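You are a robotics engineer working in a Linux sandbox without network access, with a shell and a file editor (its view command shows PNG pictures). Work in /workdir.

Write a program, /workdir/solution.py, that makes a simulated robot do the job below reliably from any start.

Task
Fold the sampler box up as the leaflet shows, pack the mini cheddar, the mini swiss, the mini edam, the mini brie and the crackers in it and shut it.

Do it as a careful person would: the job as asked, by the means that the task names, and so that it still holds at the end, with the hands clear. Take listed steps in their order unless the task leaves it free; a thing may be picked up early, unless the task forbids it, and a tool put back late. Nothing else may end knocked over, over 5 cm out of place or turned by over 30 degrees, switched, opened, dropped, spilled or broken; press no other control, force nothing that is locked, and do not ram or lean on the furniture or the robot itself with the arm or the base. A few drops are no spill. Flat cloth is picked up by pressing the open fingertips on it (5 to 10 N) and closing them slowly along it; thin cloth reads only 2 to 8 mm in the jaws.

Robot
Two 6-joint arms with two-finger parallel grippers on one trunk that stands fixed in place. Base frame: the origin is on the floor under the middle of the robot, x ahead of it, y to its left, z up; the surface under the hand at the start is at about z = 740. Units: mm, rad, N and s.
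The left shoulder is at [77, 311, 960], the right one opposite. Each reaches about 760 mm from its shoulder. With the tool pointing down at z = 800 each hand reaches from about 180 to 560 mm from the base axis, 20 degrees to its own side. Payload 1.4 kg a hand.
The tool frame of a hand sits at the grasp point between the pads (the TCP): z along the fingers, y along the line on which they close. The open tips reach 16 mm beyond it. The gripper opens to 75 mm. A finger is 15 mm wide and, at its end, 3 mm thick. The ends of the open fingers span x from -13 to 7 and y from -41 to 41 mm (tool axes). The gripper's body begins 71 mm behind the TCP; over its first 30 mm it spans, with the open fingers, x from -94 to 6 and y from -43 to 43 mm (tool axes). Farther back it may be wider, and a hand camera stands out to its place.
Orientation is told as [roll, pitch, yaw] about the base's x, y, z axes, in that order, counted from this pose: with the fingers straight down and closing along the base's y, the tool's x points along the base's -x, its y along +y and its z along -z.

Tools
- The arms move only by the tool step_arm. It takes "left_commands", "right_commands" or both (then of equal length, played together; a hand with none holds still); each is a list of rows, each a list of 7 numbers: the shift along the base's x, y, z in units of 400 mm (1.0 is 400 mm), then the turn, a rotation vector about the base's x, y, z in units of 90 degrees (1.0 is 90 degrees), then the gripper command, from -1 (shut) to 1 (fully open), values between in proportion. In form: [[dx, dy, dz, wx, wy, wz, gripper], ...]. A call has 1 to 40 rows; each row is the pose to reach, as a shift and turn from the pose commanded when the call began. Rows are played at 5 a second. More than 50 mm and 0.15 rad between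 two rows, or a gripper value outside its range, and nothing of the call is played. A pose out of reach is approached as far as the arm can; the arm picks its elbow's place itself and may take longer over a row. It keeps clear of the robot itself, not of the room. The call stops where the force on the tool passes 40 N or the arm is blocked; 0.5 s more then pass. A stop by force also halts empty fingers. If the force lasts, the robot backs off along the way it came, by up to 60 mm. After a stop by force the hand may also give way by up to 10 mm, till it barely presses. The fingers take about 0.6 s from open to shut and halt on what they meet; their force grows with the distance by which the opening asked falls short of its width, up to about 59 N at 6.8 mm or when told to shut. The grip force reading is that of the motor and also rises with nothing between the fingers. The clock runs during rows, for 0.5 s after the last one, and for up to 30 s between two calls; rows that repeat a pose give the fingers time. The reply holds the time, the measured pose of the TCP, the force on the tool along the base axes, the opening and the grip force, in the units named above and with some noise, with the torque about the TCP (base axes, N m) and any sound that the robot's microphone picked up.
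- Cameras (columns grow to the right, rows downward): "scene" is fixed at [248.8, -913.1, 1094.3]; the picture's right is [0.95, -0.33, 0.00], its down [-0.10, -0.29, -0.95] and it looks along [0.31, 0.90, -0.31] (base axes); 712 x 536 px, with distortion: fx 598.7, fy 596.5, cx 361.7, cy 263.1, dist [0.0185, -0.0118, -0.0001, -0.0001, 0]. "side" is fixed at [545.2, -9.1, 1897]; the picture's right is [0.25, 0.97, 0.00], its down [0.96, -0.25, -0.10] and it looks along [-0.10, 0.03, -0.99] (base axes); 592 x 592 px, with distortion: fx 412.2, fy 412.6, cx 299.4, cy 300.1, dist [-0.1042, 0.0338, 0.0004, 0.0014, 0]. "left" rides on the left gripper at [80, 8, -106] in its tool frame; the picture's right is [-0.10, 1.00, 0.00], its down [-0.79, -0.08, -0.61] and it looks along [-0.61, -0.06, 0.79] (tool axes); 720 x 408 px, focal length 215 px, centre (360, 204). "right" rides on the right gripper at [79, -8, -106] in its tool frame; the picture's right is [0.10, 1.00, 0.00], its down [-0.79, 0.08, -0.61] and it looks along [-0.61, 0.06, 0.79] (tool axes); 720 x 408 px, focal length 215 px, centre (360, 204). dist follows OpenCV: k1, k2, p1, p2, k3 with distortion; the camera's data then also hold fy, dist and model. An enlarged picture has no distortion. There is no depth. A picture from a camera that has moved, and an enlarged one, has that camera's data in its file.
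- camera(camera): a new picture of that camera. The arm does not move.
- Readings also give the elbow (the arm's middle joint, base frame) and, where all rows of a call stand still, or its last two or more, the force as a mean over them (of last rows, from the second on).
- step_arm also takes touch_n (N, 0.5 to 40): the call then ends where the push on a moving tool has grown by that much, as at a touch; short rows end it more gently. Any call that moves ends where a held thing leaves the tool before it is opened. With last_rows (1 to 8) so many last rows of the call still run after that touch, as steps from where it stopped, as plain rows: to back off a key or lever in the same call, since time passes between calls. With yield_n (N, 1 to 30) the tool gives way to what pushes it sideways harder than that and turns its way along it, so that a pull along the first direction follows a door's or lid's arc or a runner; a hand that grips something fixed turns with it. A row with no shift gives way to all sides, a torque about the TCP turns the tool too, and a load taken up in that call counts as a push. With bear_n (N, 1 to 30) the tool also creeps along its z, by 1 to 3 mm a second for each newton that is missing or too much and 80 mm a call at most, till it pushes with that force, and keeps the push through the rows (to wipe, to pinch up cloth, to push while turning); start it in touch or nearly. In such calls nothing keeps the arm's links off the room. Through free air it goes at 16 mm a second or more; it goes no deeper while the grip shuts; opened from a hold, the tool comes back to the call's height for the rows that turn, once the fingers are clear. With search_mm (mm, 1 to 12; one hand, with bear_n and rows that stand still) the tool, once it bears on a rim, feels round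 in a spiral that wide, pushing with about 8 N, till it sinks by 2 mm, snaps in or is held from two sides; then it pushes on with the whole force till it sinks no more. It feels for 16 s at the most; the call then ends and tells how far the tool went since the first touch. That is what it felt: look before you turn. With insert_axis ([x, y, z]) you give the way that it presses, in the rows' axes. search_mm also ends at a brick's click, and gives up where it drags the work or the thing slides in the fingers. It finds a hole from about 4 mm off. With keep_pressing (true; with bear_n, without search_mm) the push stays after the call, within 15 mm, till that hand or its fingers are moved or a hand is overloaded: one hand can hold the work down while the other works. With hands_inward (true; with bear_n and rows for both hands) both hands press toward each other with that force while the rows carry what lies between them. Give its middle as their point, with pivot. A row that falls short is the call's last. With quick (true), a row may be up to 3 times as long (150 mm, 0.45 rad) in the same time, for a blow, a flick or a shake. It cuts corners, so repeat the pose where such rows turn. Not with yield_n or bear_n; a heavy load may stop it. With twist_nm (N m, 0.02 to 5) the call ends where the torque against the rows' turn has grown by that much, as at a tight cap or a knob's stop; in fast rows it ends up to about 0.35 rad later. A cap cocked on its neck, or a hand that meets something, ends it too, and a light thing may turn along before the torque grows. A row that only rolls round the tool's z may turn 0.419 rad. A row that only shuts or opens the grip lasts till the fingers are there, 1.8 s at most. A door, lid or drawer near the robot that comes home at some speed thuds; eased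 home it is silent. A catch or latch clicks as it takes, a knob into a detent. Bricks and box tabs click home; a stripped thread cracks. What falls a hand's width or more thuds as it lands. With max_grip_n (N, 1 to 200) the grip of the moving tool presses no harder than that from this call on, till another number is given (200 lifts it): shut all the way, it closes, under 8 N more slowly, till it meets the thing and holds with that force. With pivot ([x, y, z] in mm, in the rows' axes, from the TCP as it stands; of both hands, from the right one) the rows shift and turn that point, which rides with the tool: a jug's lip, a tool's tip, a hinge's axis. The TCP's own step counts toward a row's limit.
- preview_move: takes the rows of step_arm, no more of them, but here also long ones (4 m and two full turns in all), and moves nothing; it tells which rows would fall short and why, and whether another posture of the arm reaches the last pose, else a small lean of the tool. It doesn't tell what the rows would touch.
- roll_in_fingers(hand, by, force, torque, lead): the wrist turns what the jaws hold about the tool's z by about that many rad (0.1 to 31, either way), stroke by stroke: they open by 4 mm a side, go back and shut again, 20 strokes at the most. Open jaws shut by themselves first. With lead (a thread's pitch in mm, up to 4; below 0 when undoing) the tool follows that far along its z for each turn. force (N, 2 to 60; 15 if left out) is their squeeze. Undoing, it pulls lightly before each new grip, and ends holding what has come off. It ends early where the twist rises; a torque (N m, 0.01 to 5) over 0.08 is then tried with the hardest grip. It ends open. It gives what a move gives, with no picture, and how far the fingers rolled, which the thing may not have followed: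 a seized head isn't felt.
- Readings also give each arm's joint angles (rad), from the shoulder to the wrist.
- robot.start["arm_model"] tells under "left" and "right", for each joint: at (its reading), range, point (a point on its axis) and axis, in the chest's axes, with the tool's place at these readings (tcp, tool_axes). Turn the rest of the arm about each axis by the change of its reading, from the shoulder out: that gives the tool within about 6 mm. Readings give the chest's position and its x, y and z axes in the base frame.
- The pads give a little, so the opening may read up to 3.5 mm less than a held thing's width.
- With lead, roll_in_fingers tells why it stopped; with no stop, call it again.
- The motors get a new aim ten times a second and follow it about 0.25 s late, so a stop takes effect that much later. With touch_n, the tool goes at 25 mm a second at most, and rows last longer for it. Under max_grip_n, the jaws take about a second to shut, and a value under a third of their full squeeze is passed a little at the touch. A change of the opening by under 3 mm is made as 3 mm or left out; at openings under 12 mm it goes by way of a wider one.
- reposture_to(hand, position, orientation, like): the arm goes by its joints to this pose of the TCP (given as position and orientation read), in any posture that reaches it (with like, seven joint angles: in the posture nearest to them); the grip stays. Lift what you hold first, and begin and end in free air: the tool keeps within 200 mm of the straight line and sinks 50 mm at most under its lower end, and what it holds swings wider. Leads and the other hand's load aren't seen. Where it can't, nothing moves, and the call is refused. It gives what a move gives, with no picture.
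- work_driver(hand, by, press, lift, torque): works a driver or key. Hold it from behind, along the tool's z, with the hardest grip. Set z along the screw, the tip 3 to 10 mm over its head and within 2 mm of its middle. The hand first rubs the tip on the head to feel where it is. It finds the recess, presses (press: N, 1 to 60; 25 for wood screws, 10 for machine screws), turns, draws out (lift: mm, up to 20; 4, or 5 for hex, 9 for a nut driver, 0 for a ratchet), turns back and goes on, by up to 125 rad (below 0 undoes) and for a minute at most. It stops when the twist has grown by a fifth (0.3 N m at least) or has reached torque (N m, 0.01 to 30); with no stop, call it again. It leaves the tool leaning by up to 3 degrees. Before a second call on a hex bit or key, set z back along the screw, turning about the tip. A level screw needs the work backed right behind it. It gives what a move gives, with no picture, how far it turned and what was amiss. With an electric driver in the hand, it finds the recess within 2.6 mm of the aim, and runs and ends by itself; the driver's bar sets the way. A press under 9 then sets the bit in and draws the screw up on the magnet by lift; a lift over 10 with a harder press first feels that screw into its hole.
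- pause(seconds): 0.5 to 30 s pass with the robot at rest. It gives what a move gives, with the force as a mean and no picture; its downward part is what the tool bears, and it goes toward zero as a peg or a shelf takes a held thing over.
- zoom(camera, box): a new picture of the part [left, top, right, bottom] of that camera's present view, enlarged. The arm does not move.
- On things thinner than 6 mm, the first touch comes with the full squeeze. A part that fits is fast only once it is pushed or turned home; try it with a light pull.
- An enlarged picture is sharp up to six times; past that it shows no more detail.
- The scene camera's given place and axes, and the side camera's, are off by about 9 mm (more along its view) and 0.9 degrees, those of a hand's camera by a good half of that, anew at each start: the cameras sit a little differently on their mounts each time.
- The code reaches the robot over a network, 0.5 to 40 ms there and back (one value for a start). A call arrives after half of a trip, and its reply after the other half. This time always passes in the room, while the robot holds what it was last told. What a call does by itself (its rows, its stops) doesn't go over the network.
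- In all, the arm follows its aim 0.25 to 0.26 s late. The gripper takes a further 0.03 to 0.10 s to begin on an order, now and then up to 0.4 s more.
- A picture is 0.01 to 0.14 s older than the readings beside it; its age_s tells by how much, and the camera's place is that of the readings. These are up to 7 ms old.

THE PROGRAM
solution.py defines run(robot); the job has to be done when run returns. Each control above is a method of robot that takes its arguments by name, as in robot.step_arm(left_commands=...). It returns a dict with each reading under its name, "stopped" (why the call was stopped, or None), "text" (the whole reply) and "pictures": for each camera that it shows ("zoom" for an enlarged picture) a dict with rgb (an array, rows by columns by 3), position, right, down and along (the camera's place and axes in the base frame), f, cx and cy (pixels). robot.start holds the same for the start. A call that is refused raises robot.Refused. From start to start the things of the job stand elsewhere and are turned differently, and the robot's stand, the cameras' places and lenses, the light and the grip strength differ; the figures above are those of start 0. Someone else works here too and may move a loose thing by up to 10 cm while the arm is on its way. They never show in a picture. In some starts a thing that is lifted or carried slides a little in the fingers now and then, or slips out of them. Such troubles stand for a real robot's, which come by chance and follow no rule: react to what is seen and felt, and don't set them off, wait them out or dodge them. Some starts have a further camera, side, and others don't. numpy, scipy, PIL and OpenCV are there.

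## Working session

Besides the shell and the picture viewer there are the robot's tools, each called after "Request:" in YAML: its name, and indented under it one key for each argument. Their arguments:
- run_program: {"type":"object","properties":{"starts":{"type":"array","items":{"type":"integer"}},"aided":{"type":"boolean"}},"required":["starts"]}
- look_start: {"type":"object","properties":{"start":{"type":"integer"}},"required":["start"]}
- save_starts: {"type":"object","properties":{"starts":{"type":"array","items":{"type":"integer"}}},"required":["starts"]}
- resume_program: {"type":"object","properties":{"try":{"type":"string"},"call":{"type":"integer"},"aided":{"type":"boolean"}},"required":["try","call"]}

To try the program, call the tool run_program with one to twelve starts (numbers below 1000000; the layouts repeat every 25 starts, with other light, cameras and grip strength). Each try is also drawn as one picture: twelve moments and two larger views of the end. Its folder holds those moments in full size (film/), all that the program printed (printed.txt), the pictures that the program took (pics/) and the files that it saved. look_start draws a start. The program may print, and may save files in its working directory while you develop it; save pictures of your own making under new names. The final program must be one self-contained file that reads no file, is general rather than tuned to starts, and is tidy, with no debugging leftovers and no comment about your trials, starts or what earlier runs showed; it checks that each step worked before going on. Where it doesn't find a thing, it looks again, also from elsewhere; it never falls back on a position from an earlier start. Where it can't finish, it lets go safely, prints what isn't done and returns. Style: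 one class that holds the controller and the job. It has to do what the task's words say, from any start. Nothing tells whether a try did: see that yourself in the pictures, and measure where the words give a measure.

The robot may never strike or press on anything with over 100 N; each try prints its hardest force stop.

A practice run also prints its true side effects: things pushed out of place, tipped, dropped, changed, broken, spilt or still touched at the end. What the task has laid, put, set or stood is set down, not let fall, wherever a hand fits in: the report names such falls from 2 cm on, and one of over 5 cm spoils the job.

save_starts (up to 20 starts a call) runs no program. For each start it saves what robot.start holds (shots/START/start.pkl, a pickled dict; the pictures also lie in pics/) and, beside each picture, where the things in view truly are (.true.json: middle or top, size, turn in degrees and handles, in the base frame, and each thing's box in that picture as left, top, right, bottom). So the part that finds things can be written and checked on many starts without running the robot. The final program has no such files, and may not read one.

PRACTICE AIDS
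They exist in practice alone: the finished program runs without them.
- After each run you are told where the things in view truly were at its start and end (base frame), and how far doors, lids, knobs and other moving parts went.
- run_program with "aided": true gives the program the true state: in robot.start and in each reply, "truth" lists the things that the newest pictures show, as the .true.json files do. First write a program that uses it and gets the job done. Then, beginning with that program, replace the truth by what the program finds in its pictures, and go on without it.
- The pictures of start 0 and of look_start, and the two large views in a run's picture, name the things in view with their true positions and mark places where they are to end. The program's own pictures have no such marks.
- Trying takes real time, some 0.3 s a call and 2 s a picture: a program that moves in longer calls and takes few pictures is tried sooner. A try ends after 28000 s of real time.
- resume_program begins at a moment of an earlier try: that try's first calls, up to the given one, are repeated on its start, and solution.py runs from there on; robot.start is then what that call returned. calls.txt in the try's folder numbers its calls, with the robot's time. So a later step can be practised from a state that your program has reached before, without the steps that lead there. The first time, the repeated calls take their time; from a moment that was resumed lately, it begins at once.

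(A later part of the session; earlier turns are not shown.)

```bash
cd /workdir; ls; wc -l src/*.py dev/lab.py; cat solution.py; ls runs | tail -8; for s in 0 1 16 17; do echo "=== $s"; cat runs/092_start$s/log.txt | cut -c1-220 | head -90; done
```

```text
dev
pics
runs
shots
solution.py
src
start0
   423 src/geometry.py
   438 src/job.py
   162 src/planner.py
   212 src/rig.py
   181 src/sight.py
   415 src/strokes.py
   483 src/vision.py
   143 dev/lab.py
  2457 total
import sys; sys.path.insert(0,'/workdir/dev')
from lab import *
def run(robot):
    c=resume(robot); c.stop_after=lambda s: s.reply['time_s']>380 or min(s.angles[n] for n in SIDES)>70
    c.go()
090_start17
090_start24
090_start5
091_start11
092_start0
092_start1
092_start16
092_start17
=== 0
survey t=66 (456,5,149) errors 12 2.6 table 274.0
   ->
@64 t=70 lift the side+ 3.3 r2.5 alo=0,fli=1,pit=15
   -> s+=21
@105 t=108 fold the side+ 3.3 l2.7 alo=0,fli=1,ske=0,lea=28,pit=-15 | r2.4 spo=[-55__70],hea=72,pit=0
   -> s+=90 fe+=-36 be+=-38
@183 t=164 move the swiss 4.6 r3.6 pla=[_346_-406____0],gri=[1_0] | r5.1 pla=[_395_-456___-2],gri=[1_0]
   -> [fix r [0 4 0]]
     goods: swiss off 9
@228 t=198 move the cheddar 4.5 l5.3 pla=[360_291__-2],gri=[-1__0] | l5.0 pla=[412_414___2],gri=[-1__0]
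   ->
@265 t=228 make way to lift the side- 4.8 l2.8 alo=40,fli=-1,pit=0
   ->
@298 t=254 lift the side- 1.6 l3.0 alo=-80,fli=1,pit=15
   -> (398,30,181) off [-4.   0.   0.6] s-=18
@341 t=290 fold the side- 1.6 l2.5 alo=-40,fli=1,ske=0,lea=5,pit=30 | r2.8 spo=[20_70],hea=24,pit=0
end t=347 calls=421 cpu=27
=== 1
survey t=68 (478,109,172) errors 13 4.8 table 290.0
   ->
@64 t=71 lift the side+ 2.7 l1.1 alo=0,fli=1,pit=0
   -> s+=12
@109 t=109 lift the side+ 2.7 l1.8 alo=40,fli=1,pit=-15
   -> s+=22
@152 t=148 fold the side+ 2.7 l2.8 alo=-40,fli=1,ske=0,lea=28,pit=-15 | r4.9 spo=[-20__70],hea=168,pit=30
   -> s+=85 fe+=-20 be+=-21 [fix l [ 1  3 -2]]
@236 t=208 move the crackers 4.7 r3.8 pla=[_482_-387___-4],gri=[-1__0] | r4.4 pla=[_479_-436___-2],gri=[-1__0]
   ->
@281 t=245 move the swiss 4.6 r3.9 pla=[_366_-399___-2],gri=[-1__0] | r4.9 pla=[_374_-496___-2],gri=[-1__0]
   ->
@318 t=275 make way to lift the side- 4.8 l3.4 alo=40,fli=-1,pit=0
   ->
@359 t=308 lift the side- 1.9 l2.0 alo=-80,fli=1,pit=0
   -> [fix l [-5  2 -1]]
@402 t=349 lift the side- 1.9 l3.6 alo=-40,fli=1,pit=15
end t=388 calls=439 cpu=49
=== 16
survey t=69 (476,36,167) errors 13 2.0 table 314.0
   ->
     goods: 4 views
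@64 t=69 lift the side+ 2.9 r3.0 alo=-40,fli=1,pit=30
   -> (472,35,167) off [-4.5 -0.5  0.5] s+=14 [settle 3] [109 STOP row 7 (right): blocked ]
@117 t=124 fold the side+ 2.8 l1.6 alo=0,fli=1,ske=0,lea=28,pit=-15 | r2.1 spo=[-55__70],hea=192,pit=30
   -> s+=88 fe+=-38 be+=-38
@195 t=178 make way to lift the side- 4.8 l3.0 alo=40,fli=-1,pit=0
   ->
@234 t=205 lift the side- 1.5 l3.1 alo=-80,fli=1,pit=15
   ->
@293 t=258 lift the side- 1.5 l1.2 alo=-80,fli=-1,pit=0
   -> s-=20 [settle 5]
@352 t=311 fold the side- 1.5 l2.7 alo=-40,fli=1,ske=0,lea=5,pit=30 | r2.7 spo=[20_70],hea=24,pit=0
end t=366 calls=434 cpu=23
=== 17
survey t=66 (494,-56,2) errors 14 5.2 table 258.0
   ->
     goods: 4 views
@64 t=66 lift the side- 2.4 r1.4 alo=-40,fli=-1,pit=-15
   -> s-=18
@109 t=105 fold the side- 2.4 l2.7 alo=40,fli=-1,ske=0,lea=28,pit=30 | r2.3 spo=[_55_-70],hea=144,pit=30
   -> (498,-55,0) off [ 3.2  2.  -1.6] s-=86 fe-=-34 be-=-32
     goods: 4 views
@193 t=164 move the edam 4.4 l4.5 pla=[411_385___0],gri=[1_0] | l2.7 pla=[513_511__-1],gri=[1_0]
   SETBACK 220 row 4 (left): held thing left tool bring_box/set_aside/relocate/carry/follow/play [220 STOP row 4 (left): held thing left tool]
   ->
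     goods: 4 views edam off 18
@230 t=187 move the edam 4.5 l5.0 pla=[426_395___0],gri=[1_0] | l2.7 pla=[513_511__-1],gri=[1_0]
   SETBACK 259 row 8 (left): held thing left tool bring_box/set_aside/relocate/carry/set_down/travel/play [259 STOP row 8 (left): held thing left tool]
   ->
     goods: 4 views edam off 74
@269 t=213 make way to lift the side+ 4.8 l2.8 alo=40,fli=-1,pit=0
   -> [settle 4]
     goods: 4 views
@314 t=243 lift the side+ 1.5 r2.6 alo=-80,fli=-1,pit=15
   -> s+=14 [fix r [-1 -5 -0]]
     goods: 4 views
@359 t=280 lift the side+ 1.5 r1.1 alo=-80,fli=1,pit=0
   SETBACK 392 row 10 (right): 40 N  lift/follow/play [380 STOP row 5 (right): blocked ] [392 STOP row 10 (right): 40 N ]
   -> s+=20
     goods: 4 views
@402 t=316 fold the side+ 1.5 l2.7 alo=80,fli=1,ske=0,lea=5,pit=30 | r2.5 spo=[-20_-35],hea=24,pit=0
end t=371 calls=482 cpu=30
```

```bash
cd /workdir; cat src/job.py
```

```text
from sight import *

ENOUGH = 0.85
EARS_SPLAYED = -28.0


class Job(Sight):
    # ---- carrying strokes out

    def arrive(self, stroke, item=None):
        """Bring the hand over the work, and see that the work is still where it was."""
        self.working = stroke.hand
        self.travel(stroke.hand, stroke.q[0], stroke.keys[0].gap, 2)
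        self.confirm(stroke.hand, stroke.keys[2].tip, item)

    def approach(self, stroke):
        """From over the work to the stroke's second key, just clear of it."""
        h, near = stroke.hand, stroke.keys[1]
        self.follow({h: [near]}, 1, 3)
        self.settle(h, near)
        if norm(self.miss(h, near)) > 14:
            raise Setback("the hand is held off its way")

    def begin(self, stroke, pin=None):
        self.arrive(pin or stroke)
        if pin:
            self.follow({pin.hand: pin.keys[1:]})
            self.arrive(stroke)
        self.approach(stroke)
        return stroke.hand, stroke.keys

    def finish(self, stroke, pin=None, **angles):
        self.angles.update(angles)
        self.stand_by(stroke.hand)
        if pin:
            self.withdraw(pin.hand, 65 * UP)
            self.stand_by(pin.hand)

    def lift(self, name, stroke):
        h, keys = self.begin(stroke)
        self.follow({h: keys[2:3]})
        for attempt in range(4):
            nip = keys[16:29] if attempt else keys[3:16]
            self.follow({h: nip[:1]}, 1)
            self.follow({h: nip[1:2]}, 4, max_grip_n=15)
            self.follow({h: nip[2:-2]})
            held = self.gap(h) > FLAT_FOLDS[name.strip("+-")][0] - 10
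            self.follow({h: nip[-2:]}, 1)
            if attempt and held:
                break
        self.follow({h: keys[-1:]})
        self.finish(stroke, **{name: rest_angle(LIFT_TOP)})

    def fold(self, name, top, stroke, pin):
        h, keys = self.begin(stroke, pin)
        self.follow({h: keys[2:7]})
        self.follow({h: keys[7:-7]}, every=2, patience=2, max_grip_n=15)
        self.follow({h: keys[-7:-4]}, every=2, most=10, patience=2)
        self.settle(h, keys[-5], 2.5, 2, False, 10)
        self.follow({h: keys[-4:]}, every=2)
        self.finish(stroke, pin, **{**dict.fromkeys(subtree(name), EARS_SPLAYED), name: rest_angle(top)})

    def fold_ear(self, name, top, stroke, pin):
        h, keys = self.begin(stroke, pin)
        self.follow({h: keys[2:-4]}, every=2, patience=1, most=4)
        self.follow({h: keys[-4:-3]}, 3, max_grip_n=7)
        self.follow({h: keys[-3:]})
        self.finish(stroke, pin, **{name: rest_angle(top)})

    def raise_front(self, stroke, pin):
        h, keys = self.begin(stroke, pin)
        self.follow({h: keys[2:6]})
        self.follow({h: keys[6:]}, every=3)
        self.finish(stroke, pin, front=33, top=3, inner=27)

    def crease_top(self, stroke):
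        h, keys = self.begin(stroke)
        self.follow({h: keys[2:3]}, 1, 3)
        self.settle(h, keys[2])
        self.follow({h: keys[3:4]}, 4, max_grip_n=45)
        self.follow({h: keys[4:-2]}, 0, 3, most=5)
        self.follow({h: keys[-2:-1]}, 2)
        self.follow({h: keys[-1:]})
        self.finish(stroke, front=30, top=rest_angle(CREASED), inner=12)

    def roll(self, stroke, pin):
        h, keys = self.begin(stroke, pin)
        self.follow({h: keys[2:-5]}, every=2, most=5, patience=1, max_grip_n=55)
        self.trim[h] = np.zeros(6)
        self.follow({h: keys[-5:-4]}, 3)
        self.follow({h: keys[-5:-4]}, 3, max_grip_n=15)
        self.follow({h: keys[-4:-3]}, 2)
        self.follow({h: keys[-3:-2]}, 1)
        self.follow({h: keys[-2:]})
        self.finish(stroke, pin, front=90, top=78, inner=102)

    def press_tabs(self, stroke):
        h, keys = self.begin(stroke)
        for k in keys[2:-2]:
            self.follow({h: [k]}, 2)
            if norm(self.miss(h, k)) > 8:
                raise Setback("the fingers are off the wall's top")
            if self.clicked:
                break
        self.follow({h: keys[-2:]})
        self.finish(stroke)

    def prop(self, stroke, pin):
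        h, keys = self.begin(stroke, pin)
        self.follow({h: keys[2:3]}, 1, 4)
        self.follow({h: keys[3:4]}, 4, max_grip_n=6)
        self.follow({h: keys[4:-2]}, every=4)
        self.follow({h: keys[-2:-1]}, 2)
        self.follow({h: keys[-1:]})
        self.finish(stroke, pin, back=15, lid=-3)

    def swing(self, stroke, pin):
        h, keys = self.begin(stroke, pin)
        self.follow({h: keys[2:]}, every=4)
        self.finish(stroke, pin, back=32, lid=0)

    def brace(self, stroke):
        self.approach(stroke)
        self.follow({stroke.hand: stroke.keys[2:3]}, 1, 3)

    def shut(self, swing, front_brace, tuck, back_brace):
        rear, h = swing.hand, tuck.hand
        self.arrive(front_brace)
        self.brace(front_brace)
        self.arrive(swing)
        self.approach(swing)
        self.follow({rear: swing.keys[2:]}, 0, 4)
        self.angles.update(back=90, lid=58)
        self.follow({h: front_brace.keys[1::-1]})
        self.travel(h, tuck.q[0], tuck.keys[0].gap, 2)
        self.brace(tuck)
        self.withdraw(rear, -45 * swing.keys[-1].R[:, 2])
        self.travel(rear, back_brace.q[0], 0.0, 2)
        self.brace(back_brace)
        braced = back_brace.keys[-1]
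        for k in tuck.keys[3:9]:
            self.follow({h: [k], rear: [pushing(braced, norm(k.push[:2]) / norm(braced.push[:2]))]}, 1, 3, most=4)
        for k in tuck.keys[9:]:
            self.follow({h: [k]}, 1)
        self.follow({rear: back_brace.keys[1::-1]})
        self.angles.update(lid=90, flap=90)
        self.stand_by()

    def shift(self, goal, stroke):
        h, keys = self.begin(stroke)
        self.follow({h: keys[2:3]}, 1, 4)
        self.follow({h: keys[3:4]}, 4, max_grip_n=25)
        self.follow({h: keys[4:-2]}, 0, 3)
        self.settle(h, keys[-3], 1.5, 2)
        self.place = goal
        self.follow({h: keys[-2:-1]}, 2)
        self.follow({h: keys[-1:]})
        self.finish(stroke)

    def fetch(self, name, stroke):
        self.arrive(stroke, name)
        self.approach(stroke)
        self.follow({stroke.hand: stroke.keys[2:]})
        self.items[name] = stroke.pick["goal"]
        self.finish(stroke)

    def carry(self, name, pick, put):
        h, down = pick.hand, pick.keys[2]
        self.arrive(pick, name)
        self.approach(pick)
        self.follow({h: [down]}, 1, 4)
        self.follow({h: [changed(down, opening=0)]}, 5, max_grip_n=5)
        for _ in range(3):
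            if self.reply[h + "_finger_force"] < 3:
                self.call("pause", seconds=0.5)
        if self.gap(h) < 15:
            raise Setback(f"the {name} was missed")
        self.carrying = name
        try:
            self.follow({h: [changed(pick.keys[0], opening=0)]})
            self.set_down(name, put)
        except Setback as setback:
            if self.carrying and "left the tool" not in str(setback):
                self.set_down(name, pick)
            raise
        finally:
            self.carrying = None
        self.finish(put)

    def set_down(self, name, stroke):
        h, (over, near, down) = stroke.hand, (changed(k, opening=0) for k in stroke.keys)
        self.travel(h, stroke.q[0], 0.0, 2)
        self.follow({h: [near]}, 1, 3)
        self.settle(h, near)
        self.follow({h: [down]}, 1, 4)
        self.carrying, self.items[name], opening = None, stroke.pick["place"], self.gap(h) + 8
        self.follow({h: [changed(down, opening=opening)]}, 3)
        self.follow({h: [changed(k, opening=opening) for k in (near, over)]})

    def retreat(self):
        """Let go, back out along the fingers and stand by."""
        for h in (self.working, OTHER[self.working]) * 2:
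            p, R = self.pose(h)
            with suppress(Setback):
                if p[2] < TABLE + 150:
                    gripping = self.reply[h + "_finger_force"] > 2 and self.gap(h) > 1
                    self.withdraw(h, -35 * R[:, 2], 35 * UP, gap=min(self.gap(h) + 20 * gripping, 75))
            with suppress(Setback):
                self.stand_by(h)

    # ---- deciding what to do

    def attempt(self, label, plan, action, *arguments, most=6):
        """Carry a plan out, unless it has none or has failed too often."""
        if self.tries(label) >= most:
            raise Stuck(label)
        self.tried.setdefault(label, []).append(plan.strokes)
        if not plan.strokes:
            raise Setback(f"no way to {label}")
        try:
            action(*arguments, *plan.strokes)
        except Moved:
            self.tried[label].pop()
            raise

    def tries(self, label):
        return len(self.tried.get(label, ()))

    def afresh(self, label):
        """The present knowledge, to plan other strokes with than those that were tried for a step."""
        return self.supposing(shunned=[stroke for strokes in self.tried.get(label, ()) for stroke in strokes])

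    def panel_step(self, name, top, home):
        if self.angles[name] > 14:
            return step("fold the " + name, home, lambda job: job.plan_fold(name, top), partial(self.fold, name, top))

        def plan(job):
            lift, then = job.plan_lift(name), job.supposing(angles={**job.angles, name: 22}).plan_fold(name, top)
            return changed(min(lift, then, key=lambda p: p.score), strokes=lift.strokes)

        return step("lift the " + name, home, plan, partial(self.lift, name))

    def folding_steps(self):
        """The steps that the leaflet allows next; none once the box is folded up."""
        a = self.angles

        def x_for(side):
            return 432 if self.outward(side)[0] < 0 else 400

        sides = [side for side in SIDES if a[side] < 77 and all(a[ear] < 30 for ear in subtree(side)[1:])]
        if sides:
            return [self.panel_step(side, 152, (x_for(side), 30)) for side in sides]
        ears = [ear for ear in EARS if a[ear] < (72 if "front" in ear else 80)]
        if ears:
            return [step("fold the " + ear, (x_for(PANELS[ear].parent), 20), lambda job, ear=ear: job.plan_ear(ear, 175),
                         partial(self.fold_ear, ear, 175)) for ear in ears]
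        if not self.latched():
            if sum(a[name] for name in ROLLED) < 14:
                return [step("lift the inner wall", (432, 110), lambda job: job.plan_lift("inner"), partial(self.lift, "inner"))]
            if a["front"] < 18 and a["top"] < 25:
                return [step("raise the front wall", (425, 110), lambda job: job.plan_front(job.raise_options), self.raise_front)]
            if a["top"] < 35:
                return [step("crease the wall's top", (425, 110), lambda job: job.plan_alone(job.crease_options), self.crease_top)]
            return [step("roll the front wall", (425, 110), lambda job: job.plan_front(job.roll_options), self.roll)]
        if not self.clicked and self.tries("press the tabs home") < 3:
            return [step("press the tabs home", (425, 110), lambda job: job.plan_alone(job.press_options), self.press_tabs)]
        if a["back"] < 8:
            wings = [wing for wing in WINGS if a[wing] < 88]
            if wings:
                return [self.panel_step(wing, 172, (425, 110)) for wing in wings]
            if a["flap"] < 48:
                return [self.panel_step("flap", 106, (425, 110))]
            return [step("raise the lid", (425, 110), lambda job: job.plan_prop(), self.prop)]
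        if a["back"] < 24:
            return [step("fold the back wall", (425, 110), lambda job: job.plan_swing(), self.swing)]
        return []

    def home_place(self, home, dx=0.0, dy=0.0, dyaw=0.0):
        """The box square to the robot, with its lid to the side where it is now."""
        side = np.sign(self.outward("front")[1])
        return np.array([home[0] + dx, side * (home[1] + dy), self.place[2] + wrapped(np.pi * (side > 0) + rad(dyaw) - self.place[2])])

    def room_at(self, place, points):
        """Free room between points and the box at a place."""
        return np.min([block_room(panel_block(name, frame), points) for name, frame in panel_frames(place, self.angles).items()], 0)

    def fit_places(self, home):
        """Places near home where the box lies on the table and clear of the leaflet, the nearest first."""
        offsets = sorted(product((0, 14, -14, 28, -28, -42), (0, 40, -40), (0, 10, -10)), key=lambda d: norm(np.divide(d, (14, 35, 5))))
        for place in (self.home_place(home, *offset) for offset in offsets):
            corners = self.supposing(place=place).box_corners(12)
            if place[0] > self.table[0][0] + 85 and all(block_room(block, corners).min() > 0 for block in self.furniture):
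                yield place

    def is_near(self, place):
        return (np.abs(place - self.place) < (16, 40, rad(7))).all()

    def advance(self, steps):
        """Do one of the steps, or first make room for it or bring the box to where it can be done."""
        steps = [changed(s, plan=lambda job, s=s: s.plan(job.afresh(s.label))) for s in steps]
        plan, chosen = max(((s.plan(self), s) for s in steps), key=lambda pair: pair[0].score)
        if plan.margin < ENOUGH or not self.is_near(self.home_place(chosen.home)):
            bare = self.supposing(items={})
            free, chosen = max(((s.plan(bare), s) for s in steps), key=lambda pair: pair[0].score)
            if self.standing_walls() and self.tries("make way to " + chosen.label) < 3:
                best, goal = plan_of(), None
                for place in islice(self.fit_places(chosen.home), 20):
                    there = min(chosen.plan(bare.supposing(place=place)), bare.plan_shift(np.linspace(self.place, place, 4)),
                                key=lambda p: p.score)
                    if there.score > best.score:
                        best, goal = there, place
                    if there.margin >= ENOUGH and there.score > 1.5:
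                        break
                if best.score > free.score + 0.8 or goal is not None and not self.is_near(goal):
                    return self.bring_box(goal, "make way to " + chosen.label)
            plan = chosen.plan(self)
            if plan.margin < min(ENOUGH, free.margin - 0.15):
                tips = np.array([k.tip for stroke in free.strokes for k in stroke.keys])
                return self.set_aside(min(self.items, key=lambda name: norm(tips - frame_at(self.items[name])[1]).min()))
        self.attempt(chosen.label, plan, chosen.action)

    def bring_box(self, goal, label):
        places = np.linspace(self.place, goal, 4)
        for name in self.unpacked():
            centre = frame_at(self.items[name])[1][None] + UP * ITEM_HEIGHT / 2
            if min(self.room_at(place, centre)[0] for place in places[1:]) < 42:
                return self.set_aside(name)
        self.attempt(label, self.afresh(label).plan_shift(places), self.shift, goal)

    def unpacked(self):
        axes, origin = frame_at(self.place)
        return [name for name in ITEMS if name in self.items
                and not (self.latched() and (np.abs((frame_at(self.items[name])[1] - origin) @ axes) < 88).all())]

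    def room_for(self, name, points):
        """Free room round points of the table for an item; none near the table's edges."""
        points = points + UP * ITEM_HEIGHT / 2
        inside = (points[..., :2] > self.table[0] + 50).all(-1) & (points[..., :2] < self.table[1] - 50).all(-1)
        return inside * np.min([self.room_at(self.place, points), *(block_room(block, points) for block in self.obstacles(name))], 0)

    def spare_places(self, name):
        """Clear places within reach; crosswise to the arm is best, as an item can then be taken either way round."""
        places = {}
        for h in HANDS:
            foot = self.arms[h].points[0]
            rings = [(radius, rad(bearing) * np.sign(foot[1])) for radius in (300, 370, 440, 500, 560) for bearing in range(-38, 75, 7)]
            points = np.array([foot * LEVEL + TABLE * UP + radius * turn(UP * heading)[:, 0] for radius, heading in rings])
            for point, (_, heading), room in zip(points, rings, self.room_for(name, points)):
                cost = 0.002 * norm(point[:2] - self.items[name][:2]) + 0.08 * max(65 - room, 0)
                for yaw in (0, 60, 90, 120, 180, -60, -90, -120) if room > 45 else ():
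                    places[point[0], point[1], heading + rad(yaw)] = cost + 0.008 * abs(abs(yaw) - 90)
        return places

    def set_aside(self, name):
        """Put an item beyond the ends of the blank, or as nearly so as there is room."""
        side = np.sign(self.outward("front")[1])

        def short(place):
            return max(min(side * place[1] + 430, 400 - side * place[1]), 0)

        least = np.clip(short(self.items[name]) - 20, 0, 60)
        self.relocate(name, {place: cost + 0.05 * short(place) for place, cost in self.spare_places(name).items() if short(place) <= least})

    def relocate(self, name, places):
        plan = self.plan_move(name, places)
        if plan.margin > 0.6:
            return self.attempt("move the " + name, plan, self.carry, name, most=6)
        self.attempt("fetch the " + name, self.plan_fetch(name), self.fetch, name, most=5)

    def plan_fetch(self, name):
        """The best slide toward an arm, along a clear way, to where the item can be grasped."""
        start, strokes = frame_at(self.items[name])[1], []
        for h in HANDS:
            foot, goals = self.arms[h].points[0], {}
            for way, bearing in product((50, 90, 130, 180, 230), range(-75, 76, 15)):
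                path = start + np.linspace(0.3, 1, 6)[:, None] * way * (turn(UP * rad(bearing)) @ unit((foot - start) * LEVEL))
                if self.room_for(name, path).min() > 40:
                    goals[(*path[-1, :2], self.items[name][2])] = (0.012 * max(norm((foot - path[-1]) * LEVEL) - 500, 0)
                                                                   + 0.003 * way + 0.008 * abs(bearing))
            good = self.graspable(h, name, goals)
            strokes += self.fetch_options(h, name, {goal: cost + 2 * (goal not in good) for goal, cost in goals.items()})
        return best_alone(strokes)

    def slots(self, name):
        """Free places for an item in the box: the cheddar's is in the middle, and the wedges point to it."""
        axes, origin = frame_at(self.place)
        near = -np.sign(axes[0, 0])
        spots = {"cheddar": [(-11 * near, 0, 0)], "crackers": [(41 * near, y, 0) for y in (48, -48)]}.get(
            name, [(41 * sx, y, 90 - 90 * sx) for sx in (1, -1) for y in (48, -48)])
        places = [(*(origin + axes @ [x, y + 1.5, 0])[:2], self.place[2] + rad(yaw + extra)) for x, y, yaw in spots for extra in ITEMS[name].turns]
        return {place: 0.0 for place in places if all(norm(other[:2] - place[:2]) > 30 for n, other in self.items.items() if n != name)}

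    def pack(self, name):
        """Lay an item in the box, or first to where a hand can take it the way that a free slot needs."""
        goal = next(self.fit_places((400, 20)), self.place)
        if not self.is_near(goal) and self.tries("make way to pack") < 3:
            return self.bring_box(goal, "make way to pack")
        plan = self.plan_move(name, self.slots(name), packed=True)
        if plan.margin > 0.6:
            return self.attempt("pack the " + name, plan, self.carry, name)
        places, good = self.spare_places(name), set()
        for h in HANDS:
            grips = {tuple(o.pick["grip"]): 0 for o in self.grasp_options(h, name, self.slots(name), packed=True) if o.margin > 0.8}
            good |= self.graspable(h, name, places, grips)
        self.relocate(name, {place: places[place] for place in good})

    def work(self):
        """Do the next thing that the job needs; False once there is none."""
        self.observe()
        if self.is_shut():
            return False
        steps = self.folding_steps()
        if steps:
            self.advance(steps)
        elif len(self.items) < len(ITEMS):
            self.attempt("find all the goods", plan_of(), None, most=2)
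        elif self.unpacked():
            self.pack(self.unpacked()[0])
        else:
            self.advance([step("shut the lid", (405, 20), lambda job: job.plan_shut(), self.shut)])
        return True

    def run(self):
        try:
            self.survey()
            self.loop()
        except (Setback, Stuck) as reason:
            print("Not done:", reason)

    def loop(self):
        for _ in range(90):
            try:
                if not self.work():
                    return
            except Setback as setback:
                print("Setback:", setback)
                self.retreat()
        raise Stuck("too many setbacks")
```

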